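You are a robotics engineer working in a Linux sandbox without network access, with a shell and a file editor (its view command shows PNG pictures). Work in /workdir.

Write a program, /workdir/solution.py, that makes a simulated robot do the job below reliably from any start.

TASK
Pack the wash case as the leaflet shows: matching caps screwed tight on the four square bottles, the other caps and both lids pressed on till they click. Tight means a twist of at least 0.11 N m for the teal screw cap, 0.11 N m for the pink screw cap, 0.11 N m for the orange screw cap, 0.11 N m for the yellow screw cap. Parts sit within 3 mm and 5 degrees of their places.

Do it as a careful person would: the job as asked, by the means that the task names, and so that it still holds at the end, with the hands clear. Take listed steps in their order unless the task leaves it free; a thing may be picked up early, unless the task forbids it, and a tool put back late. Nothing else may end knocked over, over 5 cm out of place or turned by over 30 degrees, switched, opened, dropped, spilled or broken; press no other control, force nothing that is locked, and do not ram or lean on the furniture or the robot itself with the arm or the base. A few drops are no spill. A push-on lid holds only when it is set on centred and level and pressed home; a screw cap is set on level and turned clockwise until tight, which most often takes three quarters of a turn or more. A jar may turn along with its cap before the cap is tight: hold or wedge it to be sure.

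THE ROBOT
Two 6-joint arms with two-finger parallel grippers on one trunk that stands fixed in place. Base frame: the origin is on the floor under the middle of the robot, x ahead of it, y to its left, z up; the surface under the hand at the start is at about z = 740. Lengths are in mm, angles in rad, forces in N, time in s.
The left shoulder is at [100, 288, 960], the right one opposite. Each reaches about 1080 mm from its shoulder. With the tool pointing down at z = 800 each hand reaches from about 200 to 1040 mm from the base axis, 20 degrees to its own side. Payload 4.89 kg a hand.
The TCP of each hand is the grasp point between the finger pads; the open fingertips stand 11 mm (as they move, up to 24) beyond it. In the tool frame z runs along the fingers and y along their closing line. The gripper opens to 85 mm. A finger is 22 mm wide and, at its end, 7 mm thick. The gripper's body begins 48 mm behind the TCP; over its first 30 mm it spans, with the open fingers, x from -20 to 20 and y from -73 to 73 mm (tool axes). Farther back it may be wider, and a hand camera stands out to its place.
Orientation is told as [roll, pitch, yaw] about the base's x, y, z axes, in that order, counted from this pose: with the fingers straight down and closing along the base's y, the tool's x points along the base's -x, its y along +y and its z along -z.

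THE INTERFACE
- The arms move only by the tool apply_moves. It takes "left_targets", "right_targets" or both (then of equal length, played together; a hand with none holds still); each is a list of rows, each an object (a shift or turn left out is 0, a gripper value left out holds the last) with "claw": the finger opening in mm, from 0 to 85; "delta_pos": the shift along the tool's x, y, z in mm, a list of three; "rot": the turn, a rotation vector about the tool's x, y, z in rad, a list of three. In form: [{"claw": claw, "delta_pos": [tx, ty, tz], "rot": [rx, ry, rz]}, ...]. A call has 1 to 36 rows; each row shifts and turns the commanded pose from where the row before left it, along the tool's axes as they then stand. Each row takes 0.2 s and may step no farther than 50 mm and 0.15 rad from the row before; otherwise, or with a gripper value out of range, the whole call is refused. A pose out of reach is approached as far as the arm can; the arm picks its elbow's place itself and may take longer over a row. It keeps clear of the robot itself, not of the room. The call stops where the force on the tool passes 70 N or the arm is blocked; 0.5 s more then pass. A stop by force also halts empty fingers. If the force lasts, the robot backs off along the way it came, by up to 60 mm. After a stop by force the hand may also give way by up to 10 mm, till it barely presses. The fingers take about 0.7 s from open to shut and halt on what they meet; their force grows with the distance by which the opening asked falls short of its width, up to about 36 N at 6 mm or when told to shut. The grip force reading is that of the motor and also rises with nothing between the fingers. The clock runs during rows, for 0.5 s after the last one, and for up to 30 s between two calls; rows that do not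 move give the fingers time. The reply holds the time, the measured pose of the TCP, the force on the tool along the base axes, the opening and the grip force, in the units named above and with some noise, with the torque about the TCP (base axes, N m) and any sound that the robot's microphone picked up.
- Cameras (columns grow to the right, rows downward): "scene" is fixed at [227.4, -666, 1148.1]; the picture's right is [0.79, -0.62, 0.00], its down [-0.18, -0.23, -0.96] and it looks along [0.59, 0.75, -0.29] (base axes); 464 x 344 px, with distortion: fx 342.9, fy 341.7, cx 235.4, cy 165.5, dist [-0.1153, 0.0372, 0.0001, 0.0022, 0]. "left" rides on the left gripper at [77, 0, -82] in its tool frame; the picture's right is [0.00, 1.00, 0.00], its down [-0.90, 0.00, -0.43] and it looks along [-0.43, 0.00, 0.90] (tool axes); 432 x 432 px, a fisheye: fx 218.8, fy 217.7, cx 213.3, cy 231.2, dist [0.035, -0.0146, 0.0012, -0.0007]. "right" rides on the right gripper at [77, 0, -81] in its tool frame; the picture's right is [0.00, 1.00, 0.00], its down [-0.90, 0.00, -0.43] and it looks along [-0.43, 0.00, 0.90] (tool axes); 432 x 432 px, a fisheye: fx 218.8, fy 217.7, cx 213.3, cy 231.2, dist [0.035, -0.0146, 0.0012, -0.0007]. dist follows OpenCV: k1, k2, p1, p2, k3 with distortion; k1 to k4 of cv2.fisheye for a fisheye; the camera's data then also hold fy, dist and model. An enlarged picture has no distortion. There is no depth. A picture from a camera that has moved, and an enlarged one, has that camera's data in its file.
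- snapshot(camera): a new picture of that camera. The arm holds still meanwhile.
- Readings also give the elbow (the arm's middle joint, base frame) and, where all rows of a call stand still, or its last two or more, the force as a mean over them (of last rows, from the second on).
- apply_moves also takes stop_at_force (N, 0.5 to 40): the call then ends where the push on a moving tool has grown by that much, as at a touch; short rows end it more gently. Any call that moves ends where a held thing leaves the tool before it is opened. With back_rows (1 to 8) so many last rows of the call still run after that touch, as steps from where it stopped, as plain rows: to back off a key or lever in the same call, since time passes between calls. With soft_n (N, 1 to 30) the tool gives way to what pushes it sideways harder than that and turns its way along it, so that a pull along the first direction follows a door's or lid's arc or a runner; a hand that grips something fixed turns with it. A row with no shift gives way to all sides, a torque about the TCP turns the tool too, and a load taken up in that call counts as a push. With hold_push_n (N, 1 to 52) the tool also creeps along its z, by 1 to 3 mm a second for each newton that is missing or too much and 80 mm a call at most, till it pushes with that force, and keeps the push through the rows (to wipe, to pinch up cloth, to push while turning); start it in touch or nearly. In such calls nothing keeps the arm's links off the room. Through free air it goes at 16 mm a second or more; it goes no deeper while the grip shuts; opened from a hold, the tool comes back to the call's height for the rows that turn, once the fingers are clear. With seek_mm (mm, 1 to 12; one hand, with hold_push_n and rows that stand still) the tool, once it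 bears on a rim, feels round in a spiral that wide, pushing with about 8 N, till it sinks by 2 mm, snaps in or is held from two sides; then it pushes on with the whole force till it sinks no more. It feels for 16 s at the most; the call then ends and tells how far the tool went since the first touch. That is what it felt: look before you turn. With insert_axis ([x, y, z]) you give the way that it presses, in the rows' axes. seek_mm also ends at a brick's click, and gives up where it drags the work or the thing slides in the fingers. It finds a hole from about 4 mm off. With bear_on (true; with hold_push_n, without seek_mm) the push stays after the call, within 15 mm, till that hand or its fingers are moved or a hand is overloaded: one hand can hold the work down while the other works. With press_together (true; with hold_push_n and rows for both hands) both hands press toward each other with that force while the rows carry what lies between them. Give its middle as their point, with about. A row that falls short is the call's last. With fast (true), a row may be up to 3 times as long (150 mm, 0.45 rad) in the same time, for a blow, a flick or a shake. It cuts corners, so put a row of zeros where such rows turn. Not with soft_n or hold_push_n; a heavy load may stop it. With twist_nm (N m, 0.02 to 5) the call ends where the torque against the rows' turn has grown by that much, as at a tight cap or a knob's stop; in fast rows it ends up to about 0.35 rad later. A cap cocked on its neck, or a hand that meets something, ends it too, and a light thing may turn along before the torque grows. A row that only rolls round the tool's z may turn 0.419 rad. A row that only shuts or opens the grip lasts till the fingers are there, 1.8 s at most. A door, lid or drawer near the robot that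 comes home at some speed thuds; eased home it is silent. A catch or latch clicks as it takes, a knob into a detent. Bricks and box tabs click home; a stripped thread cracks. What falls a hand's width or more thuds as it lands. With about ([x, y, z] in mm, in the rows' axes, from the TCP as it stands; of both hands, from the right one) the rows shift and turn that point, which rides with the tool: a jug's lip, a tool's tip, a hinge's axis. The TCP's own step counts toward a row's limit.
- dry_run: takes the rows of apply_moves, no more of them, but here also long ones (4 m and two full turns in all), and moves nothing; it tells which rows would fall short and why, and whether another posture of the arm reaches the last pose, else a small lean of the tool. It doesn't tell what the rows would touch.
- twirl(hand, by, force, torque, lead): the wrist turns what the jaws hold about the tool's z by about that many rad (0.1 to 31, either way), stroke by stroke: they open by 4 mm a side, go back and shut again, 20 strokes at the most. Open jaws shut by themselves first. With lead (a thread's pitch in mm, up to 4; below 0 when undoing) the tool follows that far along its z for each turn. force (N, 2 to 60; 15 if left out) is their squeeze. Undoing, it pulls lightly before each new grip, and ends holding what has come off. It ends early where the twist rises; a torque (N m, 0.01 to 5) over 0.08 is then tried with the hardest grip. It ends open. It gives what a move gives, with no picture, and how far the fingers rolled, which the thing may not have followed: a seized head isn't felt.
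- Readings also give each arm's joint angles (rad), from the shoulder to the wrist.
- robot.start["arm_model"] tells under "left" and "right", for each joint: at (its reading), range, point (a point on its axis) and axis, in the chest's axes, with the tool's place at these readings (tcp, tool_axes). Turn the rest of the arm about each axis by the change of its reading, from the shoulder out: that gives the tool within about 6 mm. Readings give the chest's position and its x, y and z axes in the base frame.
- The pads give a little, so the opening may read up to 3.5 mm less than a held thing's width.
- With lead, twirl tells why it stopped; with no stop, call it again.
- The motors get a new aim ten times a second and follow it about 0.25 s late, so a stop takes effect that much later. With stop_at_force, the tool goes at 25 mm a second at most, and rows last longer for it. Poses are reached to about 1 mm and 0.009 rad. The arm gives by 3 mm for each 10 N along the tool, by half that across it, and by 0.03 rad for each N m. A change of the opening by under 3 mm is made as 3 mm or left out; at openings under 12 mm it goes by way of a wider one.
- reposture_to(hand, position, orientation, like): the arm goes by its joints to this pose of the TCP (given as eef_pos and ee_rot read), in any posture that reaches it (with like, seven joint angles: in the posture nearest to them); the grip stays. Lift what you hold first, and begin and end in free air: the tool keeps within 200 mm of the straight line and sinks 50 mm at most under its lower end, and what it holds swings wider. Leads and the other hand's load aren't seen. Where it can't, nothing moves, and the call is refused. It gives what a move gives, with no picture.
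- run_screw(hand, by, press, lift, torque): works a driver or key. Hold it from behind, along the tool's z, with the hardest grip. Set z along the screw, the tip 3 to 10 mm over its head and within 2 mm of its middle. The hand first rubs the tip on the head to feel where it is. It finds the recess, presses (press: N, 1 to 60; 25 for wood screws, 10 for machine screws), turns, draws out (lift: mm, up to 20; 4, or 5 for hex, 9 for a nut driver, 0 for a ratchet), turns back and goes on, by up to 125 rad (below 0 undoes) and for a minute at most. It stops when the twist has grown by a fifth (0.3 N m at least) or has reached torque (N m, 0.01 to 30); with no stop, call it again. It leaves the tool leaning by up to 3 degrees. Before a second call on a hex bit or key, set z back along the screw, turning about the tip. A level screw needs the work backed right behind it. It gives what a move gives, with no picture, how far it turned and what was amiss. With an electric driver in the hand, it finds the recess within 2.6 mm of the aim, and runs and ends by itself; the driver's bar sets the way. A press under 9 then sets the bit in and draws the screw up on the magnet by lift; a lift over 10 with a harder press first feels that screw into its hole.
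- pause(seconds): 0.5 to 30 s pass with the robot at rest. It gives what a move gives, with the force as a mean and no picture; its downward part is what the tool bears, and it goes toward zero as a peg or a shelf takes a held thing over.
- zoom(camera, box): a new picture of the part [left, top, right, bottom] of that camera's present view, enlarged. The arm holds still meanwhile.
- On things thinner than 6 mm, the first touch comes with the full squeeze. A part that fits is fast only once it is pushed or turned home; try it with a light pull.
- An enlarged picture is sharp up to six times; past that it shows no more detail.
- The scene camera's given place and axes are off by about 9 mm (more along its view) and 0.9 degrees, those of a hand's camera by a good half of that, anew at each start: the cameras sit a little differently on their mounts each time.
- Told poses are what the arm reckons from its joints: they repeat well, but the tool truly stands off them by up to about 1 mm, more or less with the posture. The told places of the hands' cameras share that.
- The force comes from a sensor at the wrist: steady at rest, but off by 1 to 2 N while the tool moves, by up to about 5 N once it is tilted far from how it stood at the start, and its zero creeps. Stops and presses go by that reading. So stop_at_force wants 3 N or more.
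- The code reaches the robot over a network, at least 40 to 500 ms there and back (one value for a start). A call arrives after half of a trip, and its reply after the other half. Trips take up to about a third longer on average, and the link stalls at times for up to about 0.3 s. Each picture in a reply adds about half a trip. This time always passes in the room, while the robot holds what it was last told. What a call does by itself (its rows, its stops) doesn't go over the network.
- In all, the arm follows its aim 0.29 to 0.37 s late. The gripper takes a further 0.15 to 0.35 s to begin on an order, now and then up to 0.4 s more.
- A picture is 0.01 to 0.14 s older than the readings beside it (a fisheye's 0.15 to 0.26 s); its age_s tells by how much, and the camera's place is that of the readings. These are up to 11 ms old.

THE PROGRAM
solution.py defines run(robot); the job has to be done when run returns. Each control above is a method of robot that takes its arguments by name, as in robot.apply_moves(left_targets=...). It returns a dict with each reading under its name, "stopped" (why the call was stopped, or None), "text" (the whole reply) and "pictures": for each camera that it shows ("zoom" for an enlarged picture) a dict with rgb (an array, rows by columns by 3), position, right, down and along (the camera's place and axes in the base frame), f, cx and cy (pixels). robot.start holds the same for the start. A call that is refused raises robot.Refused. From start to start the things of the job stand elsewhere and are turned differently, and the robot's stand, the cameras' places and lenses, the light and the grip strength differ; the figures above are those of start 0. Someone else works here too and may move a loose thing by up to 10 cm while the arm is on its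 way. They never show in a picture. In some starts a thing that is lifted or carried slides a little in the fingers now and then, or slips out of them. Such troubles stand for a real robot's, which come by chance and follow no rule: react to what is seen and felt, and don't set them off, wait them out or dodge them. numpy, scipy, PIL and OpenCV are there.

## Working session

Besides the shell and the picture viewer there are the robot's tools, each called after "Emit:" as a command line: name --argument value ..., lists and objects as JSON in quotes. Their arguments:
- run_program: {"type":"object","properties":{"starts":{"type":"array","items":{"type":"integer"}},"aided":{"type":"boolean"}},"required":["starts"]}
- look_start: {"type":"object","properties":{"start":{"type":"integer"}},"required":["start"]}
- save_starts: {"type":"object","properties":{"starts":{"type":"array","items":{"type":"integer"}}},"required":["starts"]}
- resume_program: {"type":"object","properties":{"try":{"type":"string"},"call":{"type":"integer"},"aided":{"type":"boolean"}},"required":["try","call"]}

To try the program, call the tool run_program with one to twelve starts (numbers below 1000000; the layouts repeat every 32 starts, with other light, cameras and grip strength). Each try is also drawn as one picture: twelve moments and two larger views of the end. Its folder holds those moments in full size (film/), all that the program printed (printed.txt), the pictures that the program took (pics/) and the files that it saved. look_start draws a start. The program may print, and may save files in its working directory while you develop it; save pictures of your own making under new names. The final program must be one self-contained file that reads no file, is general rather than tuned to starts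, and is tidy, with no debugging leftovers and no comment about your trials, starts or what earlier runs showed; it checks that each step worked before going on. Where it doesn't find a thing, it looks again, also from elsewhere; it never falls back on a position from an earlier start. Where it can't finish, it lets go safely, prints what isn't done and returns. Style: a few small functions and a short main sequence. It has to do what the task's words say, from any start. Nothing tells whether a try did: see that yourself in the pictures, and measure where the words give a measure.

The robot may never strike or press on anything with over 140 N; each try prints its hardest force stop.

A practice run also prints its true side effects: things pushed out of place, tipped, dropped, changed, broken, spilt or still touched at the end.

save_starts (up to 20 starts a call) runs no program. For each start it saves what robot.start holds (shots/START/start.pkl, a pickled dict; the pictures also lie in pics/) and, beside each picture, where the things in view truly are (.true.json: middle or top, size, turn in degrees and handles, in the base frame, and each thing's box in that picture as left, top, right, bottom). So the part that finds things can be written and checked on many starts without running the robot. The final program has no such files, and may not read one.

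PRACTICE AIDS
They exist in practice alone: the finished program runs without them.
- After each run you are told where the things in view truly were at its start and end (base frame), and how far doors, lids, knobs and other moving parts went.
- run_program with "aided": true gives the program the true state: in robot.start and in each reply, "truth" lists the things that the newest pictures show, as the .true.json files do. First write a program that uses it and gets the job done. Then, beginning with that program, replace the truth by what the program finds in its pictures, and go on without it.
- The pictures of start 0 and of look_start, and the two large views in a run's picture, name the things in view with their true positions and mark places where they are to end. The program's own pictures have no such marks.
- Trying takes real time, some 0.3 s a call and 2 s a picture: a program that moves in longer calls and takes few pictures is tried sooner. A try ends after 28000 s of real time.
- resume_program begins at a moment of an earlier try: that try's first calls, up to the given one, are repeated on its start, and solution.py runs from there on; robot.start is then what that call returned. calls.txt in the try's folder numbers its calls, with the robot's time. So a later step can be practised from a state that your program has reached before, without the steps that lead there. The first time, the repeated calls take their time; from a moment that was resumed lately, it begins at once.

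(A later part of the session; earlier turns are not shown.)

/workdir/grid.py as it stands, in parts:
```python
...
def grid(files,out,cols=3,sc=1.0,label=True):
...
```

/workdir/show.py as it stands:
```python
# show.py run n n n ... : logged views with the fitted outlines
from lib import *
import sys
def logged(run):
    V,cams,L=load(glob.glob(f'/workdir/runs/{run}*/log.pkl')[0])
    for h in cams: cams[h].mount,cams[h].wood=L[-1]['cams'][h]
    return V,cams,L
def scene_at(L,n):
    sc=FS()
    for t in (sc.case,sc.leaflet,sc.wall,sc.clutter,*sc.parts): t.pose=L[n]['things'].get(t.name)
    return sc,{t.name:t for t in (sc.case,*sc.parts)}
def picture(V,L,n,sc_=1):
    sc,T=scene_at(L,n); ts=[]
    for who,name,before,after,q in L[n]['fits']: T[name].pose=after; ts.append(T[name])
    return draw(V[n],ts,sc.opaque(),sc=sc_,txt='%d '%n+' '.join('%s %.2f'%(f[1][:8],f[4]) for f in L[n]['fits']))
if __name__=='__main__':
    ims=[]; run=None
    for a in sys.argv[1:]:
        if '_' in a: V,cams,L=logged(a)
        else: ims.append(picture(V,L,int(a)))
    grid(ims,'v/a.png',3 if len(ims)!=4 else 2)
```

Emit:
run_program --starts '[114,117,118,119,120,121,122,123,124,125,126,127]'

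```text
start 114: the program ran to its end; ended at 607 s after 303 calls; force stops 0; side effects: none; picture: runs/022_start114/film.png
truly, at the start (base frame, mm): wash case middle [765.0, 40.0, 754.0], turned -90.0 degrees; shampoo bottle middle [692.0, 247.0, 776.0], turned 89.0 degrees; conditioner bottle middle [667.0, 348.0, 776.0], turned 43.0 degrees; shower gel bottle middle [548.0, 146.0, 776.0], turned 65.0 degrees; lotion bottle middle [788.0, 236.0, 776.0], turned -90.0 degrees; spray bottle middle [946.0, 197.0, 777.0], turned 98.0 degrees; cream pot middle [803.0, 469.0, 762.0], turned -37.0 degrees; travel toothbrush middle [846.0, 268.0, 785.0], turned -61.0 degrees; lip balm middle [858.0, 372.0, 771.0], turned 179.0 degrees; soap case middle [752.0, 310.0, 769.0], turned -2.0 degrees; teal screw cap middle [859.0, -153.0, 749.0], turned -164.0 degrees; pink screw cap middle [918.0, 89.0, 749.0], turned -47.0 degrees; orange screw cap middle [895.0, 26.0, 749.0], turned 26.0 degrees; yellow screw cap middle [923.0, -62.0, 749.0], turned 61.0 degrees; purple spray cap middle [918.0, -118.0, 753.0], turned -98.0 degrees; white pot lid middle [611.0, -2.0, 747.0], turned 104.0 degrees
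truly, at the end (base frame, mm): wash case middle [765.0, 40.0, 754.0], turned -90.0 degrees; shampoo bottle middle [795.0, 127.0, 782.0], turned 90.0 degrees; conditioner bottle middle [796.0, 69.0, 782.0], turned -90.0 degrees; shower gel bottle middle [796.0, 11.0, 782.0], turned 0.0 degrees; lotion bottle middle [796.0, -47.0, 782.0], turned 180.0 degrees; spray bottle middle [946.0, 197.0, 777.0], turned 98.0 degrees; cream pot middle [803.0, 469.0, 762.0], turned -37.0 degrees; travel toothbrush middle [846.0, 268.0, 785.0], turned -61.0 degrees; lip balm middle [858.0, 372.0, 771.0], turned 179.0 degrees; soap case middle [752.0, 310.0, 769.0], turned -2.0 degrees; teal screw cap middle [859.0, -153.0, 749.0], turned -164.0 degrees; pink screw cap middle [918.0, 89.0, 749.0], turned -47.0 degrees; yellow screw cap middle [923.0, -62.0, 749.0], turned 61.0 degrees; purple spray cap middle [918.0, -118.0, 753.0], turned -98.0 degrees; white pot lid middle [611.0, -2.0, 747.0], turned 104.0 degrees; green toothbrush cap middle [866.0, 209.0, 751.0], turned 175.0 degrees
teal screw cap: it is not where it was seen
teal screw cap: it is not where it was seen
teal screw cap: it is not where it was seen
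teal screw cap: it is not where it was seen
teal screw cap: it is not where it was seen
teal screw cap: it is not where it was seen
Not done: teal screw cap, pink screw cap, orange screw cap, yellow screw cap, toothbrush, cream pot, spray bottle, soap case, lip balm, green tube cap, white pot lid, purple spray cap, clear lid

start 117: the program ran to its end; ended at 1439 s after 658 calls; force stops 0; side effects: none; picture: runs/022_start117/film.png
truly, at the start (base frame, mm): wash case middle [724.0, -43.0, 754.0], turned 81.0 degrees; shampoo bottle middle [702.0, 261.0, 776.0], turned 127.0 degrees; conditioner bottle middle [541.0, 151.0, 776.0], turned 135.0 degrees; shower gel bottle middle [770.0, 304.0, 776.0], turned 145.0 degrees; lotion bottle middle [932.0, 290.0, 776.0], turned 41.0 degrees; spray bottle middle [524.0, 428.0, 777.0], turned -102.0 degrees; cream pot middle [597.0, 340.0, 762.0], turned 176.0 degrees; travel toothbrush middle [868.0, 314.0, 785.0], turned -111.0 degrees; lip balm middle [553.0, -7.0, 771.0], turned -59.0 degrees; soap case middle [646.0, 143.0, 769.0], turned -113.0 degrees; teal screw cap middle [861.0, 66.0, 749.0], turned -84.0 degrees; pink screw cap middle [726.0, 467.0, 749.0], turned 61.0 degrees; orange screw cap middle [842.0, -181.0, 749.0], turned -110.0 degrees; yellow screw cap middle [881.0, 125.0, 749.0], turned 175.0 degrees; purple spray cap middle [870.0, 228.0, 753.0], turned 89.0 degrees; white pot lid middle [878.0, -95.0, 747.0], turned 9.0 degrees
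truly, at the end (base frame, mm): wash case middle [723.0, -42.0, 754.0], turned 81.0 degrees; shampoo bottle middle [679.0, -123.0, 782.0], turned 78.0 degrees; conditioner bottle middle [689.0, -66.0, 782.0], turned 168.0 degrees; shower gel bottle middle [698.0, -8.0, 782.0], turned 78.0 degrees; lotion bottle middle [708.0, 49.0, 782.0], turned -12.0 degrees; spray bottle middle [739.0, -144.0, 783.0], turned 92.0 degrees; cream pot middle [748.0, -89.0, 768.0], turned 122.0 degrees; travel toothbrush middle [757.0, -38.0, 791.0], turned -135.0 degrees; lip balm middle [763.0, 4.0, 777.0], turned -38.0 degrees; soap case middle [770.0, 48.0, 775.0], turned -100.0 degrees; teal screw cap middle [679.0, -123.0, 815.0], turned -141.0 degrees; pink screw cap middle [689.0, -66.0, 815.0], turned 48.0 degrees; orange screw cap middle [698.0, -8.0, 815.0], turned -61.0 degrees; yellow screw cap middle [708.0, 49.0, 815.0], turned 123.0 degrees; purple spray cap middle [739.0, -144.0, 813.0], turned 54.0 degrees; white pot lid middle [748.0, -89.0, 790.0], turned -77.0 degrees
shower gel bottle: the part slipped out of the fingers
purple spray cap: the part slipped out of the fingers
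The wash case is packed.

start 118: the program ran to its end; ended at 1338 s after 599 calls; force stops 0; side effects: none; picture: runs/022_start118/film.png
truly, at the start (base frame, mm): wash case middle [753.0, 5.0, 754.0], turned 82.0 degrees; shampoo bottle middle [781.0, 403.0, 776.0], turned -75.0 degrees; conditioner bottle middle [653.0, 214.0, 776.0], turned 179.0 degrees; shower gel bottle middle [755.0, 487.0, 776.0], turned 148.0 degrees; lotion bottle middle [851.0, 430.0, 776.0], turned -178.0 degrees; spray bottle middle [713.0, 248.0, 777.0], turned 31.0 degrees; cream pot middle [699.0, 378.0, 762.0], turned 171.0 degrees; travel toothbrush middle [956.0, 369.0, 785.0], turned -78.0 degrees; lip balm middle [858.0, 243.0, 771.0], turned -10.0 degrees; soap case middle [655.0, 473.0, 769.0], turned 43.0 degrees; teal screw cap middle [927.0, 218.0, 749.0], turned 140.0 degrees; pink screw cap middle [1017.0, 318.0, 749.0], turned 12.0 degrees; orange screw cap middle [633.0, 76.0, 749.0], turned -36.0 degrees; yellow screw cap middle [725.0, 194.0, 749.0], turned 65.0 degrees; purple spray cap middle [898.0, -81.0, 753.0], turned 175.0 degrees; white pot lid middle [904.0, 79.0, 747.0], turned 71.0 degrees
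truly, at the end (base frame, mm): wash case middle [752.0, 5.0, 754.0], turned 81.0 degrees; shampoo bottle middle [709.0, -76.0, 782.0], turned -101.0 degrees; conditioner bottle middle [717.0, -19.0, 782.0], turned 79.0 degrees; shower gel bottle middle [726.0, 38.0, 782.0], turned 169.0 degrees; lotion bottle middle [735.0, 96.0, 782.0], turned 79.0 degrees; spray bottle middle [768.0, -97.0, 783.0], turned -13.0 degrees; cream pot middle [777.0, -42.0, 768.0], turned -168.0 degrees; travel toothbrush middle [785.0, 9.0, 791.0], turned -102.0 degrees; lip balm middle [790.0, 51.0, 777.0], turned -20.0 degrees; soap case middle [798.0, 96.0, 775.0], turned 81.0 degrees; teal screw cap middle [709.0, -76.0, 815.0], turned 69.0 degrees; pink screw cap middle [717.0, -19.0, 815.0], turned -43.0 degrees; orange screw cap middle [726.0, 38.0, 815.0], turned -17.0 degrees; yellow screw cap middle [735.0, 96.0, 815.0], turned 70.0 degrees; purple spray cap middle [768.0, -97.0, 813.0], turned 15.0 degrees; white pot lid middle [777.0, -42.0, 790.0], turned -146.0 degrees
teal screw cap: it is not where it was seen
The wash case is packed.

start 119: the program ran to its end; ended at 1400 s after 668 calls; force stops 0; side effects: none; picture: runs/022_start119/film.png
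truly, at the start (base frame, mm): wash case middle [733.0, 87.0, 754.0], turned -92.0 degrees; shampoo bottle middle [916.0, 373.0, 776.0], turned 8.0 degrees; conditioner bottle middle [587.0, 11.0, 776.0], turned 96.0 degrees; shower gel bottle middle [524.0, 310.0, 776.0], turned 102.0 degrees; lotion bottle middle [802.0, 292.0, 776.0], turned 3.0 degrees; spray bottle middle [753.0, 344.0, 777.0], turned 78.0 degrees; cream pot middle [655.0, 381.0, 762.0], turned -38.0 degrees; travel toothbrush middle [814.0, 471.0, 785.0], turned -63.0 degrees; lip balm middle [901.0, 111.0, 771.0], turned 7.0 degrees; soap case middle [718.0, 463.0, 769.0], turned -145.0 degrees; teal screw cap middle [863.0, -94.0, 749.0], turned -144.0 degrees; pink screw cap middle [851.0, 32.0, 749.0], turned 104.0 degrees; orange screw cap middle [575.0, 249.0, 749.0], turned -180.0 degrees; purple spray cap middle [751.0, -78.0, 753.0], turned 107.0 degrees; white pot lid middle [867.0, 236.0, 747.0], turned 143.0 degrees; green toothbrush cap middle [818.0, 526.0, 751.0], turned 165.0 degrees
truly, at the end (base frame, mm): wash case middle [732.0, 87.0, 754.0], turned -93.0 degrees; shampoo bottle middle [766.0, 173.0, 782.0], turned -5.0 degrees; conditioner bottle middle [763.0, 115.0, 782.0], turned -5.0 degrees; shower gel bottle middle [761.0, 57.0, 782.0], turned -5.0 degrees; lotion bottle middle [758.0, -1.0, 782.0], turned -95.0 degrees; spray bottle middle [704.0, 186.0, 783.0], turned 32.0 degrees; cream pot middle [702.0, 131.0, 768.0], turned -101.0 degrees; travel toothbrush middle [700.0, 78.0, 791.0], turned -95.0 degrees; lip balm middle [697.0, 37.0, 777.0], turned -86.0 degrees; soap case middle [696.0, -8.0, 775.0], turned -92.0 degrees; teal screw cap middle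 [766.0, 173.0, 815.0], turned -87.0 degrees; pink screw cap middle [763.0, 115.0, 815.0], turned 58.0 degrees; orange screw cap middle [761.0, 57.0, 815.0], turned 116.0 degrees; yellow screw cap middle [758.0, -1.0, 815.0], turned -78.0 degrees; purple spray cap middle [745.0, -77.0, 753.0], turned 107.0 degrees; white pot lid middle [702.0, 131.0, 790.0], turned 81.0 degrees
teal screw cap: it is not where it was seen
purple spray cap: it is not to be seen in the fingers
purple spray cap: it is not to be seen in the fingers
purple spray cap: it is not to be seen in the fingers
purple spray cap: it is not to be seen in the fingers
purple spray cap: it is not to be seen in the fingers
Not done: purple spray cap, clear lid

start 120: the program ran to its end; ended at 1236 s after 543 calls; force stops 0; side effects: none; picture: runs/022_start120/film.png
truly, at the start (base frame, mm): wash case middle [654.0, 3.0, 754.0], turned -91.0 degrees; shampoo bottle middle [562.0, 292.0, 776.0], turned 11.0 degrees; conditioner bottle middle [907.0, 325.0, 776.0], turned -152.0 degrees; shower gel bottle middle [471.0, 117.0, 776.0], turned -73.0 degrees; lotion bottle middle [927.0, 255.0, 776.0], turned 133.0 degrees; spray bottle middle [635.0, 328.0, 777.0], turned -2.0 degrees; cream pot middle [657.0, 454.0, 762.0], turned -61.0 degrees; travel toothbrush middle [765.0, 351.0, 785.0], turned -120.0 degrees; lip balm middle [851.0, 341.0, 771.0], turned 109.0 degrees; soap case middle [634.0, 180.0, 769.0], turned 164.0 degrees; teal screw cap middle [820.0, 217.0, 749.0], turned -157.0 degrees; pink screw cap middle [805.0, 91.0, 749.0], turned 177.0 degrees; orange screw cap middle [788.0, -7.0, 749.0], turned 129.0 degrees; yellow screw cap middle [540.0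, -95.0, 749.0], turned -68.0 degrees; purple spray cap middle [845.0, -140.0, 753.0], turned -65.0 degrees; white pot lid middle [779.0, -94.0, 747.0], turned 136.0 degrees
truly, at the end (base frame, mm): wash case middle [645.0, -63.0, 754.0], turned -94.0 degrees; shampoo bottle middle [681.0, 22.0, 782.0], turned -6.0 degrees; conditioner bottle middle [677.0, -36.0, 782.0], turned 174.0 degrees; shower gel bottle middle [672.0, -94.0, 782.0], turned -7.0 degrees; lotion bottle middle [668.0, -152.0, 782.0], turned 84.0 degrees; spray bottle middle [621.0, 38.0, 783.0], turned -51.0 degrees; cream pot middle [617.0, -19.0, 768.0], turned 118.0 degrees; travel toothbrush middle [612.0, -70.0, 791.0], turned -142.0 degrees; lip balm middle [608.0, -112.0, 777.0], turned 165.0 degrees; soap case middle [606.0, -157.0, 775.0], turned 86.0 degrees; teal screw cap middle [681.0, 22.0, 815.0], turned 137.0 degrees; pink screw cap middle [677.0, -36.0, 815.0], turned 125.0 degrees; orange screw cap middle [672.0, -94.0, 815.0], turned 165.0 degrees; yellow screw cap middle [668.0, -152.0, 815.0], turned -29.0 degrees; purple spray cap middle [845.0, -140.0, 753.0], turned -65.0 degrees; white pot lid middle [779.0, -94.0, 747.0], turned 136.0 degrees
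shampoo bottle: the left camera could not be calibrated
shower gel bottle: the part slipped out of the fingers
shower gel bottle: it is not where it was seen
shower gel bottle: it is not where it was seen
shower gel bottle: it is not where it was seen
green tube cap: the part slipped out of the fingers
Not done: green tube cap, white pot lid, purple spray cap, clear lid

start 121: the program ran to its end; ended at 1086 s after 395 calls; force stops 0; side effects: none; picture: runs/022_start121/film.png
truly, at the start (base frame, mm): wash case middle [765.0, -10.0, 754.0], turned -90.0 degrees; shampoo bottle middle [546.0, 121.0, 776.0], turned -117.0 degrees; conditioner bottle middle [845.0, 199.0, 776.0], turned -30.0 degrees; shower gel bottle middle [510.0, 226.0, 776.0], turned -129.0 degrees; lotion bottle middle [594.0, 390.0, 776.0], turned -29.0 degrees; spray bottle middle [932.0, 26.0, 777.0], turned 19.0 degrees; cream pot middle [1008.0, 340.0, 762.0], turned 17.0 degrees; travel toothbrush middle [851.0, 367.0, 785.0], turned -117.0 degrees; lip balm middle [666.0, 296.0, 771.0], turned -147.0 degrees; soap case middle [662.0, 207.0, 769.0], turned -133.0 degrees; teal screw cap middle [984.0, 221.0, 749.0], turned -65.0 degrees; pink screw cap middle [700.0, 397.0, 749.0], turned -147.0 degrees; orange screw cap middle [588.0, 4.0, 749.0], turned -135.0 degrees; yellow screw cap middle [806.0, 288.0, 749.0], turned -170.0 degrees; purple spray cap middle [895.0, -124.0, 753.0], turned 85.0 degrees; white pot lid middle [899.0, -59.0, 747.0], turned 0.0 degrees
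truly, at the end (base frame, mm): wash case middle [709.0, 33.0, 754.0], turned -94.0 degrees; shampoo bottle middle [745.0, 118.0, 782.0], turned -96.0 degrees; conditioner bottle middle [741.0, 60.0, 782.0], turned -96.0 degrees; shower gel bottle middle [737.0, 2.0, 782.0], turned -96.0 degrees; lotion bottle middle [733.0, -56.0, 782.0], turned -96.0 degrees; spray bottle middle [932.0, 26.0, 777.0], turned 19.0 degrees; cream pot middle [1010.0, 370.0, 762.0], turned 22.0 degrees; travel toothbrush middle [676.0, 25.0, 791.0], turned -136.0 degrees; lip balm middle [666.0, 296.0, 771.0], turned -147.0 degrees; soap case middle [662.0, 207.0, 769.0], turned -133.0 degrees; teal screw cap middle [745.0, 118.0, 815.0], turned 142.0 degrees; pink screw cap middle [741.0, 60.0, 815.0], turned -178.0 degrees; orange screw cap middle [737.0, 2.0, 815.0], turned -111.0 degrees; yellow screw cap middle [733.0, -56.0, 815.0], turned 127.0 degrees; purple spray cap middle [895.0, -124.0, 753.0], turned 85.0 degrees; white pot lid middle [899.0, -59.0, 747.0], turned 0.0 degrees
shampoo bottle: the left camera could not be calibrated
shampoo bottle: the part slipped out of the fingers
cream pot: the part slipped out of the fingers
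cream pot: there is no clear way for the arm
cream pot: there is no clear way for the arm
cream pot: there is no clear way for the arm
Not done: cream pot, spray bottle, soap case, lip balm, green tube cap, white pot lid, purple spray cap, clear lid

start 122: the program ran to its end; ended at 1175 s after 510 calls; force stops 0; side effects: none; picture: runs/022_start122/film.png
truly, at the start (base frame, mm): wash case middle [582.0, -14.0, 754.0], turned 176.0 degrees; shampoo bottle middle [572.0, 327.0, 776.0], turned -160.0 degrees; conditioner bottle middle [813.0, 305.0, 776.0], turned 72.0 degrees; shower gel bottle middle [644.0, 364.0, 776.0], turned 169.0 degrees; lotion bottle middle [657.0, 114.0, 776.0], turned 123.0 degrees; spray bottle middle [771.0, 180.0, 777.0], turned -145.0 degrees; cream pot middle [451.0, 119.0, 762.0], turned -165.0 degrees; travel toothbrush middle [702.0, 260.0, 785.0], turned -108.0 degrees; lip balm middle [752.0, 425.0, 771.0], turned 170.0 degrees; soap case middle [584.0, 403.0, 769.0], turned 29.0 degrees; teal screw cap middle [729.0, 127.0, 749.0], turned 74.0 degrees; pink screw cap middle [751.0, 329.0, 749.0], turned 47.0 degrees; orange screw cap middle [639.0, 240.0, 749.0], turned -50.0 degrees; yellow screw cap middle [852.0, 392.0, 749.0], turned -15.0 degrees; purple spray cap middle [837.0, -44.0, 753.0], turned 90.0 degrees; white pot lid middle [790.0, 97.0, 747.0], turned -102.0 degrees
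truly, at the end (base frame, mm): wash case middle [582.0, -14.0, 754.0], turned 176.0 degrees; shampoo bottle middle [667.0, -50.0, 782.0], turned 174.0 degrees; conditioner bottle middle [609.0, -46.0, 782.0], turned 83.0 degrees; shower gel bottle middle [551.0, -42.0, 782.0], turned 173.0 degrees; lotion bottle middle [493.0, -38.0, 782.0], turned 83.0 degrees; spray bottle middle [683.0, 11.0, 783.0], turned -89.0 degrees; cream pot middle [626.0, 15.0, 768.0], turned 177.0 degrees; travel toothbrush middle [575.0, 18.0, 791.0], turned 173.0 degrees; lip balm middle [533.0, 21.0, 777.0], turned 119.0 degrees; soap case middle [487.0, 25.0, 775.0], turned -4.0 degrees; teal screw cap middle [667.0, -50.0, 815.0], turned 14.0 degrees; pink screw cap middle [609.0, -46.0, 815.0], turned 10.0 degrees; orange screw cap middle [551.0, -42.0, 815.0], turned 32.0 degrees; yellow screw cap middle [493.0, -38.0, 815.0], turned -70.0 degrees; purple spray cap middle [683.0, 11.0, 813.0], turned 101.0 degrees; white pot lid middle [626.0, 15.0, 790.0], turned 118.0 degrees
The wash case is packed.

start 123: the program ran to its end; ended at 1448 s after 662 calls; force stops 0; side effects: none; picture: runs/022_start123/film.png
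truly, at the start (base frame, mm): wash case middle [792.0, -7.0, 754.0], turned -89.0 degrees; shampoo bottle middle [615.0, 239.0, 776.0], turned 22.0 degrees; conditioner bottle middle [707.0, 223.0, 776.0], turned -40.0 degrees; shower gel bottle middle [629.0, 87.0, 776.0], turned 6.0 degrees; lotion bottle middle [873.0, 195.0, 776.0], turned 37.0 degrees; spray bottle middle [741.0, 409.0, 777.0], turned -45.0 degrees; cream pot middle [731.0, 309.0, 762.0], turned 129.0 degrees; travel toothbrush middle [834.0, 349.0, 785.0], turned -98.0 degrees; lip balm middle [797.0, 252.0, 771.0], turned 66.0 degrees; soap case middle [883.0, 451.0, 769.0], turned 87.0 degrees; teal screw cap middle [580.0, -97.0, 749.0], turned 6.0 degrees; pink screw cap middle [884.0, 285.0, 749.0], turned -27.0 degrees; orange screw cap middle [654.0, -8.0, 749.0], turned 128.0 degrees; yellow screw cap middle [936.0, 183.0, 749.0], turned -79.0 degrees; purple spray cap middle [926.0, -85.0, 753.0], turned -24.0 degrees; white pot lid middle [928.0, -3.0, 747.0], turned -173.0 degrees
truly, at the end (base frame, mm): wash case middle [791.0, -7.0, 754.0], turned -89.0 degrees; shampoo bottle middle [820.0, 80.0, 782.0], turned -2.0 degrees; conditioner bottle middle [821.0, 22.0, 782.0], turned -92.0 degrees; shower gel bottle middle [822.0, -36.0, 782.0], turned 88.0 degrees; lotion bottle middle [822.0, -94.0, 782.0], turned -2.0 degrees; spray bottle middle [758.0, 90.0, 783.0], turned 119.0 degrees; cream pot middle [759.0, 34.0, 768.0], turned 85.0 degrees; travel toothbrush middle [760.0, -18.0, 791.0], turned -111.0 degrees; lip balm middle [760.0, -60.0, 777.0], turned 142.0 degrees; soap case middle [761.0, -104.0, 775.0], turned 92.0 degrees; teal screw cap middle [820.0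, 80.0, 815.0], turned 35.0 degrees; pink screw cap middle [821.0, 22.0, 815.0], turned -52.0 degrees; orange screw cap middle [822.0, -36.0, 815.0], turned 127.0 degrees; yellow screw cap middle [822.0, -94.0, 815.0], turned 128.0 degrees; purple spray cap middle [758.0, 90.0, 813.0], turned 129.0 degrees; white pot lid middle [759.0, 34.0, 790.0], turned 128.0 degrees
yellow screw cap: it is not where it was seen
soap case: there is no clear way for the arm
The wash case is packed.

start 124: the program ran to its end; ended at 1254 s after 519 calls; force stops 0; side effects: none; picture: runs/022_start124/film.png
truly, at the start (base frame, mm): wash case middle [753.0, 39.0, 754.0], turned -93.0 degrees; shampoo bottle middle [697.0, 337.0, 776.0], turned 172.0 degrees; conditioner bottle middle [682.0, 408.0, 776.0], turned -128.0 degrees; shower gel bottle middle [758.0, 475.0, 776.0], turned -132.0 degrees; lotion bottle middle [588.0, 200.0, 776.0], turned 69.0 degrees; spray bottle middle [961.0, 479.0, 777.0], turned 177.0 degrees; cream pot middle [781.0, 323.0, 762.0], turned -47.0 degrees; travel toothbrush middle [964.0, 240.0, 785.0], turned -105.0 degrees; lip balm middle [867.0, 97.0, 771.0], turned 10.0 degrees; soap case middle [600.0, 286.0, 769.0], turned -30.0 degrees; teal screw cap middle [925.0, 370.0, 749.0], turned 120.0 degrees; pink screw cap middle [861.0, 308.0, 749.0], turned -93.0 degrees; orange screw cap middle [898.0, 232.0, 749.0], turned -165.0 degrees; yellow screw cap middle [938.0, -43.0, 749.0], turned -177.0 degrees; purple spray cap middle [865.0, -36.0, 753.0], turned -52.0 degrees; white pot lid middle [904.0, 175.0, 747.0], turned -1.0 degrees
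truly, at the end (base frame, mm): wash case middle [753.0, 39.0, 754.0], turned -93.0 degrees; shampoo bottle middle [787.0, 125.0, 782.0], turned 85.0 degrees; conditioner bottle middle [785.0, 67.0, 782.0], turned 85.0 degrees; shower gel bottle middle [782.0, 9.0, 782.0], turned 85.0 degrees; lotion bottle middle [779.0, -49.0, 782.0], turned 85.0 degrees; spray bottle middle [727.0, 139.0, 783.0], turned 55.0 degrees; cream pot middle [723.0, 82.0, 768.0], turned -96.0 degrees; travel toothbrush middle [721.0, 30.0, 791.0], turned 100.0 degrees; lip balm middle [718.0, -11.0, 777.0], turned -82.0 degrees; soap case middle [716.0, -56.0, 775.0], turned -93.0 degrees; teal screw cap middle [787.0, 125.0, 815.0], turned 118.0 degrees; pink screw cap middle [785.0, 67.0, 815.0], turned -158.0 degrees; orange screw cap middle [782.0, 9.0, 815.0], turned -180.0 degrees; yellow screw cap middle [779.0, -49.0, 815.0], turned 28.0 degrees; purple spray cap middle [727.0, 139.0, 813.0], turned -10.0 degrees; white pot lid middle [723.0, 82.0, 790.0], turned -63.0 degrees
The wash case is packed.

start 125: the program ran to its end; ended at 1392 s after 632 calls; force stops 0; side effects: none; picture: runs/022_start125/film.png
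truly, at the start (base frame, mm): wash case middle [551.0, -40.0, 754.0], turned 10.0 degrees; shampoo bottle middle [697.0, 306.0, 776.0], turned -24.0 degrees; conditioner bottle middle [648.0, 405.0, 776.0], turned 50.0 degrees; shower gel bottle middle [765.0, 191.0, 776.0], turned 90.0 degrees; lotion bottle middle [808.0, 276.0, 776.0], turned 7.0 degrees; spray bottle middle [675.0, 479.0, 777.0], turned 35.0 degrees; cream pot middle [668.0, 117.0, 762.0], turned -6.0 degrees; travel toothbrush middle [879.0, 244.0, 785.0], turned -105.0 degrees; lip balm middle [501.0, 113.0, 771.0], turned -40.0 degrees; soap case middle [631.0, 289.0, 769.0], turned 117.0 degrees; teal screw cap middle [524.0, 236.0, 749.0], turned 102.0 degrees; pink screw cap middle [539.0, 310.0, 749.0], turned -33.0 degrees; orange screw cap middle [730.0, -84.0, 749.0], turned 158.0 degrees; yellow screw cap middle [790.0, 110.0, 749.0], turned -46.0 degrees; purple spray cap middle [728.0, -137.0, 753.0], turned 23.0 degrees; white pot lid middle [767.0, 10.0, 747.0], turned 4.0 degrees
truly, at the end (base frame, mm): wash case middle [547.0, -40.0, 754.0], turned 9.0 degrees; shampoo bottle middle [457.0, -24.0, 782.0], turned -83.0 degrees; conditioner bottle middle [514.0, -15.0, 782.0], turned 97.0 degrees; shower gel bottle middle [572.0, -6.0, 782.0], turned 97.0 degrees; lotion bottle middle [629.0, 2.0, 782.0], turned 7.0 degrees; spray bottle middle [456.0, -87.0, 783.0], turned -36.0 degrees; cream pot middle [510.0, -77.0, 768.0], turned -27.0 degrees; travel toothbrush middle [563.0, -71.0, 791.0], turned -170.0 degrees; lip balm middle [604.0, -64.0, 777.0], turned -57.0 degrees; soap case middle [648.0, -57.0, 775.0], turned -171.0 degrees; teal screw cap middle [457.0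, -24.0, 815.0], turned 79.0 degrees; pink screw cap middle [514.0, -15.0, 815.0], turned -54.0 degrees; orange screw cap middle [572.0, -6.0, 815.0], turned 178.0 degrees; yellow screw cap middle [629.0, 2.0, 815.0], turned -54.0 degrees; purple spray cap middle [456.0, -87.0, 813.0], turned 48.0 degrees; white pot lid middle [510.0, -77.0, 790.0], turned 27.0 degrees
shower gel bottle: the part slipped out of the fingers
orange screw cap: it is not where it was seen
soap case: the part slipped out of the fingers
The wash case is packed.

start 126: the program ran to its end; ended at 391 s after 221 calls; force stops 0; side effects: none; picture: runs/022_start126/film.png
truly, at the start (base frame, mm): wash case middle [765.0, 40.0, 754.0], turned -90.0 degrees; shampoo bottle middle [566.0, 140.0, 776.0], turned -7.0 degrees; conditioner bottle middle [481.0, 401.0, 776.0], turned -133.0 degrees; shower gel bottle middle [685.0, 203.0, 776.0], turned 5.0 degrees; lotion bottle middle [1004.0, 415.0, 776.0], turned -18.0 degrees; spray bottle middle [931.0, 284.0, 777.0], turned -106.0 degrees; cream pot middle [684.0, 492.0, 762.0], turned -54.0 degrees; travel toothbrush middle [802.0, 361.0, 785.0], turned -69.0 degrees; lip balm middle [627.0, 299.0, 771.0], turned 23.0 degrees; soap case middle [912.0, 7.0, 769.0], turned -156.0 degrees; teal screw cap middle [973.0, 356.0, 749.0], turned 26.0 degrees; pink screw cap middle [607.0, 19.0, 749.0], turned 128.0 degrees; orange screw cap middle [916.0, -123.0, 749.0], turned 89.0 degrees; yellow screw cap middle [754.0, 290.0, 749.0], turned 76.0 degrees; purple spray cap middle [922.0, 78.0, 753.0], turned -136.0 degrees; white pot lid middle [643.0, 121.0, 747.0], turned -4.0 degrees
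truly, at the end (base frame, mm): wash case middle [765.0, 40.0, 754.0], turned -90.0 degrees; shampoo bottle middle [795.0, 127.0, 782.0], turned 0.0 degrees; conditioner bottle middle [549.0, 328.0, 762.0], turned -137.0 degrees; shower gel bottle middle [685.0, 203.0, 776.0], turned 5.0 degrees; lotion bottle middle [1004.0, 415.0, 776.0], turned -18.0 degrees; spray bottle middle [931.0, 284.0, 777.0], turned -106.0 degrees; cream pot middle [684.0, 492.0, 762.0], turned -54.0 degrees; travel toothbrush middle [802.0, 361.0, 785.0], turned -69.0 degrees; lip balm middle [627.0, 299.0, 771.0], turned 23.0 degrees; soap case middle [912.0, 7.0, 769.0], turned -156.0 degrees; teal screw cap middle [973.0, 356.0, 749.0], turned 26.0 degrees; pink screw cap middle [607.0, 19.0, 749.0], turned 128.0 degrees; orange screw cap middle [916.0, -123.0, 749.0], turned 89.0 degrees; yellow screw cap middle [754.0, 290.0, 749.0], turned 76.0 degrees; purple spray cap middle [922.0, 78.0, 753.0], turned -136.0 degrees; white pot lid middle [643.0, 121.0, 747.0], turned -4.0 degrees
conditioner bottle: the part slipped out of the fingers
conditioner bottle: it is not where it was seen
conditioner bottle: it is not where it was seen
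conditioner bottle: it is not where it was seen
conditioner bottle: it is not where it was seen
conditioner bottle: it is not where it was seen
Not done: conditioner bottle, shower gel bottle, lotion bottle, teal screw cap, pink screw cap, orange screw cap, yellow screw cap, toothbrush, cream pot, spray bottle, soap case, lip balm, green tube cap, white pot lid, purple spray cap, clear lid

start 127: the program ran to its end; ended at 1119 s after 507 calls; force stops 0; side effects: none; picture: runs/022_start127/film.png
truly, at the start (base frame, mm): wash case middle [593.0, 36.0, 754.0], turned -88.0 degrees; shampoo bottle middle [423.0, 96.0, 776.0], turned 76.0 degrees; conditioner bottle middle [550.0, 411.0, 776.0], turned 140.0 degrees; shower gel bottle middle [534.0, 240.0, 776.0], turned -162.0 degrees; lotion bottle middle [493.0, 520.0, 776.0], turned -101.0 degrees; spray bottle middle [454.0, 186.0, 777.0], turned -46.0 degrees; cream pot middle [610.0, 259.0, 762.0], turned -44.0 degrees; travel toothbrush middle [684.0, 364.0, 785.0], turned -122.0 degrees; lip balm middle [718.0, 198.0, 771.0], turned -70.0 degrees; soap case middle [675.0, 438.0, 769.0], turned -56.0 degrees; teal screw cap middle [825.0, 368.0, 749.0], turned -116.0 degrees; pink screw cap middle [738.0, 277.0, 749.0], turned -39.0 degrees; orange screw cap middle [468.0, -68.0, 749.0], turned 6.0 degrees; yellow screw cap middle [581.0, 344.0, 749.0], turned 165.0 degrees; purple spray cap middle [752.0, -216.0, 753.0], turned -103.0 degrees; white pot lid middle [764.0, 97.0, 747.0], turned -136.0 degrees
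truly, at the end (base frame, mm): wash case middle [593.0, 36.0, 754.0], turned -88.0 degrees; shampoo bottle middle [620.0, 124.0, 782.0], turned 90.0 degrees; conditioner bottle middle [622.0, 66.0, 782.0], turned 0.0 degrees; shower gel bottle middle [625.0, 8.0, 782.0], turned 90.0 degrees; lotion bottle middle [627.0, -50.0, 782.0], turned -90.0 degrees; spray bottle middle [558.0, 133.0, 783.0], turned -76.0 degrees; cream pot middle [559.0, 76.0, 768.0], turned 4.0 degrees; travel toothbrush middle [562.0, 24.0, 791.0], turned -119.0 degrees; lip balm middle [563.0, -17.0, 777.0], turned 7.0 degrees; soap case middle [566.0, -63.0, 775.0], turned -88.0 degrees; teal screw cap middle [620.0, 124.0, 815.0], turned -102.0 degrees; pink screw cap middle [622.0, 66.0, 815.0], turned -123.0 degrees; orange screw cap middle [625.0, 8.0, 815.0], turned 36.0 degrees; yellow screw cap middle [627.0, -50.0, 815.0], turned 106.0 degrees; purple spray cap middle [558.0, 133.0, 813.0], turned -56.0 degrees; white pot lid middle [559.0, 76.0, 790.0], turned 2.0 degrees
The wash case is packed.
```

```bash
cd /workdir; grep -n -A4 "== pack teal screw" runs/022_start114/log.txt | cut -c1-200 | head -12; echo; awk '/== pack purple/{f=1} f{print}' runs/022_start119/log.txt | cut -c1-200 | head -9; grep -c "leant\|blocked" runs/022_*/log.txt | grep -v ":0"
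```

```text
89: 289 == pack teal screw cap
90- 289  - choose_grip teal screw cap
91- 290    grip right [ 0.  -0.  27.3] fingers [ 0.  0. -1.] yaw [ 1.57  0.   -0.  ]
92- 297    FIT look_at teal screw cap #50 q=0.72 d [-0.67  1.09  0.  ] deg [0. 0. 0.] at [ 858.5 -154.1  748.9]
93- 302    FIT look_at teal screw cap #51 q=0.00 d [0. 0. 0.] deg [0. 0. 0.] at [ 858.5 -154.1  748.9]
--
100: 332 == pack teal screw cap
101- 332  - find_open_end teal screw cap
102- 339    FIT look_at teal screw cap #62 q=1.00 d [0.06 0.85 0.  ] deg [-0.  0.  0.] at [ 859.  -154.4  748.9]
103- 339    hollow 17.8 0.07
104- 339  - choose_grip teal screw cap
--

1337 == pack purple spray cap
1337  - choose_grip purple spray cap
1337    grip left [ 0.    0.   29.15] fingers [ 0.  0. -1.] yaw [1.57 0.   0.  ]
1342    FIT look_at purple spray cap #155 q=0.99 d [-1.16 -0.02  0.  ] deg [ 0. -0.  0.] at [749.9 -76.8 752.7]
1347    FIT look_at purple spray cap #156 q=0.32 d [ 0.   -0.21 -0.  ] deg [ 0. -0. -0.] at [749.9 -77.  752.7]
1351    FIT look_at_grip purple spray cap #157 q=0.00 d [ 0. -0.  0.] deg [-0.  0. -0.] at [749.6 -77.  752.7]
1351 !! TROUBLE purple spray cap it is not to be seen in the fingers
1351  - let_go
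1354 == survey
```

```bash
cd /workdir && python3 show.py 022_start114 50 51 62 022_start119 155 156 157
```

```text
(no output)
```

View /workdir/v/a.png

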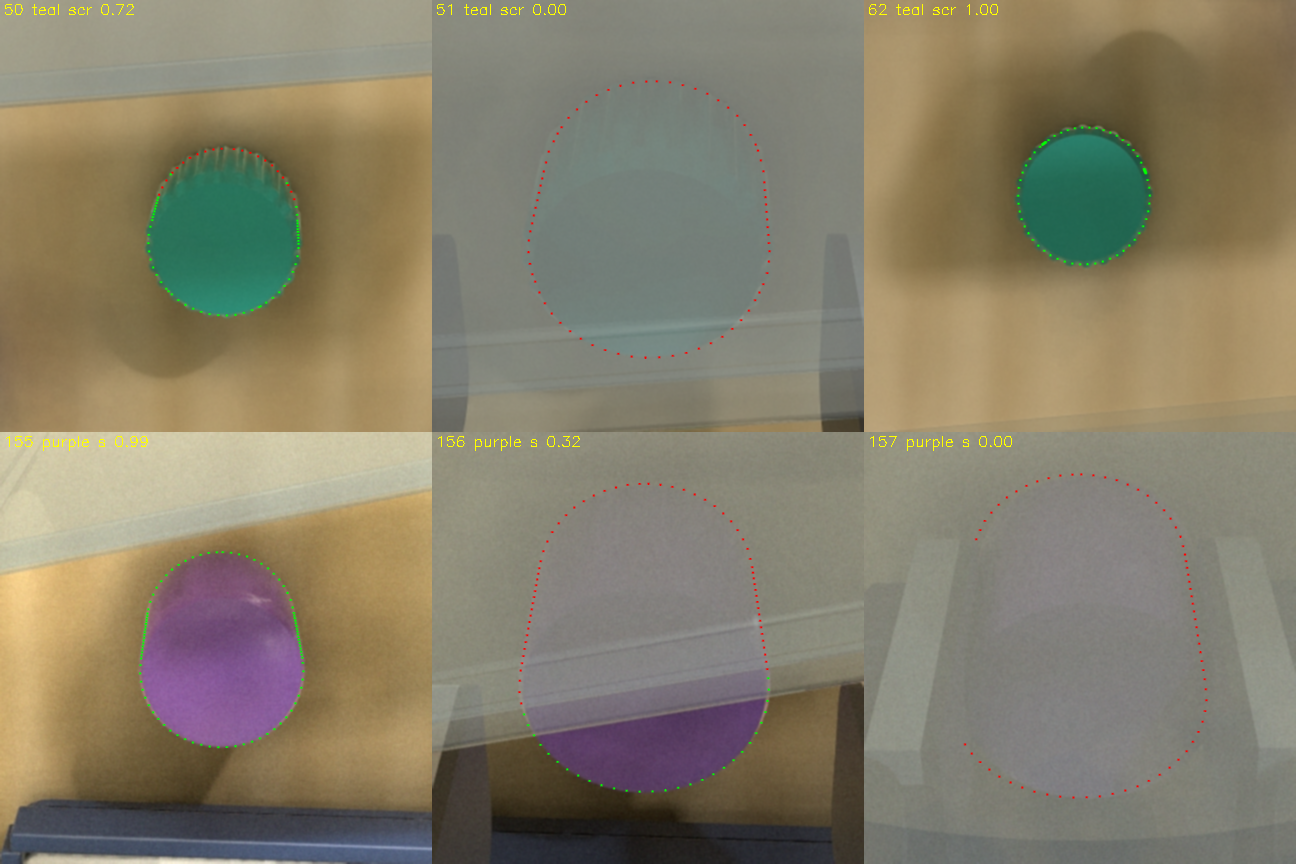

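```bash
cd /workdir && awk '/slipped/{f=1} f{print}' runs/022_start126/log.txt | cut -c1-230 | head -28; echo ======; awk '/slipped/{f=1} f{print}' runs/022_start120/log.txt | cut -c1-200 | grep -v "agreement\|mounts\|let_go\|== survey\|find_case" | head -32; grep -h -B3 "slipped" runs/022_*/log.txt | grep "left the tool" | cut -c1-170
```

```text
 182 !! TROUBLE conditioner bottle the part slipped out of the fingers
 182  - let_go
 182 == survey
 209    FIT find_case wash case #35 q=0.81 d [ 0.2  -0.06 -0.03] deg [ 0.    0.   -0.05] at [764.2  39.9 753.9]
 210    FIT agreement conditioner bottle #41 q=0.01 d [-2.28 -1.36 -0.  ] deg [ 0.   -0.    0.25] at [627.9 241.4 895.4]
 210    FIT agreement shower gel bottle #37 q=0.50 d [ 0.19  0.18 -0.01] deg [-0.    0.   -2.77] at [682.1 202.  776.1]
 212    mounts [array([ -2.29,  -0.49, -12.56,  -1.01,  -7.8 ,  -3.24]), array([ 4.37,  0.25,  1.27,  0.86, -1.23, -2.34])]
 212    found [('conditioner bottle', [564, 315, 757]), ('shower gel bottle', [682, 202, 776]), ('lotion bottle', [1001, 417, 776]), ('teal screw cap', [971, 357, 749]), ('pink screw cap', [606, 19, 749]), ('orange screw cap', [91
 212 == pack conditioner bottle
 212  - lies_at_home conditioner bottle
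 217    FIT look_at_case wash case #42 q=0.91 d [-0.52 -0.54 -0.01] deg [0.   0.01 0.42] at [763.7  39.4 753.9]
 218    FIT offset_from_home conditioner bottle #43 q=0.02 d [0.15 0.   0.  ] deg [-0.  0.  0.] at [793.6  68.6 782.1]
 218    FIT offset_from_home conditioner bottle #43 q=0.02 d [ 0.01 -0.01  0.68] deg [0.04 0.04 0.01] at [793.5  68.6 782.7]
 218  - choose_grip conditioner bottle
 218    grip left [ 9.66  0.   56.46] fingers [-0.71  0.   -0.71] yaw [-2.11  0.79 -0.  ]
 221    FIT look_at conditioner bottle #44 q=0.25 d [-4.88  5.18 -0.  ] deg [-0.   -0.   21.84] at [558.9 320.6 756.8]
 221 !! TROUBLE conditioner bottle it is not where it was seen
 221  - let_go
 221 == survey
 248    FIT find_case wash case #48 q=0.84 d [-0.3  -0.26 -0.02] deg [0.   0.   0.11] at [763.7  39.7 753.9]
 250    FIT agreement cream pot #51 q=0.50 d [-0.37 -0.56  0.  ] deg [ 0. -0.  0.] at [680.5 491.8 761.8]
 252    mounts [array([ -2.29,  -0.49, -12.56,  -1.01,  -7.8 ,  -3.24]), array([ 4.37,  0.25,  1.27,  0.86, -1.23, -2.34])]
 252    found [('conditioner bottle', [549, 301, 757]), ('shower gel bottle', [682, 202, 776]), ('lotion bottle', [1001, 416, 776]), ('teal screw cap', [970, 358, 749]), ('pink screw cap', [606, 18, 749]), ('orange screw cap', [91
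 252 == pack conditioner bottle
 252  - lies_at_home conditioner bottle
 257    FIT look_at_case wash case #55 q=0.95 d [ 0.3  0.  -0. ] deg [-0.    0.01  0.25] at [764.   39.7 753.9]
 258    FIT offset_from_home conditioner bottle #56 q=0.03 d [ 0.01 -0.01  0.  ] deg [0.   0.   0.01] at [793.8  68.9 782.1]
 258    FIT offset_from_home conditioner bottle #56 q=0.03 d [-0.   -0.    0.05] deg [0.01 0.   0.01] at [793.8  68.9 782.1]
======
 297 !! TROUBLE shower gel bottle the part slipped out of the fingers
 327    found [('shower gel bottle', [496, 59, 776]), ('lotion bottle', [929, 255, 776]), ('teal screw cap', [821, 217, 749]), ('pink screw cap', [806, 91, 749]), ('orange screw cap', [789, -7, 749]),
 327 == pack shower gel bottle
 327  - lies_at_home shower gel bottle
 335    FIT look_at_case wash case #65 q=0.97 d [-0.09 -0.54  0.  ] deg [ 0.    0.01 -0.48] at [641.4 -66.4 753.9]
 336    FIT offset_from_home shower gel bottle #66 q=0.00 d [-0.12  0.02 -0.  ] deg [-0.   -0.   -0.01] at [668.2 -98.2 782.1]
 336    FIT offset_from_home shower gel bottle #66 q=0.02 d [-0.02 -0.01 -1.82] deg [ 0.03 -0.08  0.  ] at [668.3 -98.3 780.2]
 336  - choose_grip shower gel bottle
 336    grip left [ 0.   0.  55.6] fingers [ 0.  0. -1.] yaw [0.07 0.   0.  ]
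 341    FIT look_at shower gel bottle #67 q=0.16 d [2.09 2.21 0.  ] deg [ 0.   -0.   -2.52] at [498.5  60.7 776.1]
 341 !! TROUBLE shower gel bottle it is not where it was seen
 373    found [('shower gel bottle', [474, 62, 757]), ('lotion bottle', [928, 255, 776]), ('teal screw cap', [821, 217, 749]), ('pink screw cap', [806, 92, 749]), ('orange screw cap', [789, -7, 749]),
 373 == pack shower gel bottle
 373  - lies_at_home shower gel bottle
 380    FIT look_at_case wash case #78 q=0.97 d [ 0.29 -0.74  0.02] deg [ 0.    0.   -0.38] at [641.7 -66.4 753.9]
 381    FIT offset_from_home shower gel bottle #79 q=0.00 d [-0.11  0.01 -0.  ] deg [-0. -0. -0.] at [668.5 -98.2 782.1]
 381    FIT offset_from_home shower gel bottle #79 q=0.02 d [-0.02 -0.   -1.81] deg [ 0.01 -0.08  0.  ] at [668.6 -98.3 780.3]
 381  - choose_grip shower gel bottle
 381    grip right [ 9.66 -0.   56.46] fingers [-0.71  0.   -0.71] yaw [2.92 0.79 0.  ]
 385    FIT look_at shower gel bottle #80 q=0.28 d [-0.32  1.18  0.  ] deg [-0.   -0.   -1.42] at [473.8  62.7 756.8]
 385 !! TROUBLE shower gel bottle it is not where it was seen
 416    found [('shower gel bottle', [515, 57, 757]), ('lotion bottle', [928, 256, 776]), ('teal screw cap', [820, 217, 749]), ('pink screw cap', [806, 92, 749]), ('orange screw cap', [789, -7, 749]),
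 416 == pack shower gel bottle
 416  - lies_at_home shower gel bottle
 424    FIT look_at_case wash case #91 q=0.97 d [ 0.01 -0.3   0.  ] deg [ 0.    0.01 -0.42] at [641.4 -66.1 753.9]
 424    FIT offset_from_home shower gel bottle #92 q=0.00 d [-0.11  0.01 -0.  ] deg [-0. -0. -0.] at [668.2 -98.  782.1]
 424    FIT offset_from_home shower gel bottle #92 q=0.02 d [-0.03 -0.   -1.89] deg [ 0.02 -0.08  0.  ] at [668.3 -98.  780.2]
 424  - choose_grip shower gel bottle
 427    grip left [13.6 -0.  30. ] fingers [-1.  0. -0.] yaw [-0.11 -0.   -0.  ]
 433    FIT look_at shower gel bottle #93 q=0.29 d [ 3.73 -5.58  0.  ] deg [ 0.   -0.   -8.45] at [518.7  51.5 756.8]
 433 !! TROUBLE shower gel bottle it is not where it was seen
 465    found [('shower gel bottle', [489, 39, 757]), ('lotion bottle', [928, 256, 776]), ('teal screw cap', [821, 217, 749]), ('pink screw cap', [806, 91, 749]), ('orange screw cap', [789, -7, 749]),
 227    travel>move t=207.3 l [738.2 164.3 916. ] w 0.0 F [ 0.3 -0.4  0.2] Mz 0.02 | heard: thud stopped in row 8 (left hand): the held thing left the tool; the commanded
1471    set_in>move t=1197.8 l [870.3 228.6 889.2] w 0.0 F [0.  0.1 1. ] Mz 0.0 | stopped in row 7 (left hand): the held thing left the tool; the commanded pose is now th
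 297    set_in>move t=272.6 r [470.5 116.5 915.7] w 0.0 F [ 1.6 -0.6  0.2] Mz 0.01 | heard: thud stopped in row 8 (right hand): the held thing left the tool; the commande
1415    set_in>move t=1229.3 l [684.4 294.3 887.3] w 0.0 F [-1.1  0.8 -1.7] Mz -0.14 | stopped in row 8 (left hand): the held thing left the tool; the commanded pose is n
 248    set_in>move t=233.1 l [545.5 121.2 915.2] w 0.0 F [ 0.7 -0.9 -0.7] Mz -0.02 | stopped in row 7 (left hand): the held thing left the tool; the commanded pose is no
1215    set_in>move t=1085.4 l [1002.1  340.3  910.4] w 22.4 F [-1.4 -0.7  0.6] Mz 0.08 | heard: thud stopped in row 8 (left hand): the held thing left the tool; the comm
 211    set_in>move t=192.3 l [765.3 190.1 916.4] w 0.0 F [0.  0.2 0.2] Mz 0.01 | stopped in row 8 (left hand): the held thing left the tool; the commanded pose is now th
1121    set_in>move t=939.7 l [630.8 288.  916.6] w 0.0 F [-0.3  0.1  0.4] Mz -0.02 | heard: thud stopped in row 8 (left hand): the held thing left the tool; the commande
 182    travel>move t=156.3 l [629.5 243.5 915.6] w 0.0 F [-0.4  0.  -0.6] Mz 0.01 | heard: thud stopped in row 13 (left hand): the held thing left the tool; the commande
```

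```bash
cd /workdir && python3 - <<'E'
from show import *
ims=[]
for run,ns in ('022_start126',(44,57)),('022_start120',(67,80,93)):
    V,cams,L=logged(run)
    ims+=[picture(V,L,n) for n in ns]
V,cams,L=logged('022_start121'); n=max(i for i,e in enumerate(L[:-1]) if e['hand']=='left' and abs(e['pose'][0][0]-800)<9 and abs(e['pose'][0][1]-370)<9); ims.append(picture(V,L,n))
grid(ims,'v/a.png',3)
E
awk '/cream pot the part slipped/{f=1} f{print}' runs/022_start121/log.txt | cut -c1-200 | head; grep -B8 "no clear way" runs/022_start123/log.txt | cut -c1-200
```

```text
1215 !! TROUBLE cream pot the part slipped out of the fingers
1215  - let_go
1215 == survey
1216 !! TROUBLE survey there is no clear way for the arm
1216  - let_go
1216 == survey
1217 !! TROUBLE survey there is no clear way for the arm
1217  - let_go
1217 == survey
1218 !! TROUBLE survey there is no clear way for the arm
1129    FIT look_at soap case #119 q=0.66 d [-0.18  0.15 -0.01] deg [-0.05  0.   -0.04] at [883.9 449.8 769. ]
1134    FIT look_at_grip soap case #120 q=0.39 d [ 0.32  0.47 -0.01] deg [-0.   -0.05 -0.  ] at [884.4 449.5 769. ]
1137  - set_aside
1144    FIT look_in_hand soap case #121 q=0.40 d [0. 0. 0.] deg [-0. -0.  0.] at [720.3 349.6 890. ]
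1144    FIT look_in_hand soap case #121 q=1.00 d [0.19 0.11 0.95] deg [ 0.    0.31 -0.01] at [719.7 349.7 889.3]
1154    set_aside>feel t=944.5 l [726.5 350.3 797.1] w 41.9 F [-0.5  0.4 -0.4] Mz 0.01 | stopped in row 8 (left hand): the force on the tool changed by as much as was asked; the commanded pose now lie
1156  - choose_grip soap case
1156    grip left [ 0.    0.   56.29] fingers [ 0.  0. -1.] yaw [1.57 0.   0.  ]
1157 !! TROUBLE soap case there is no clear way for the arm
```

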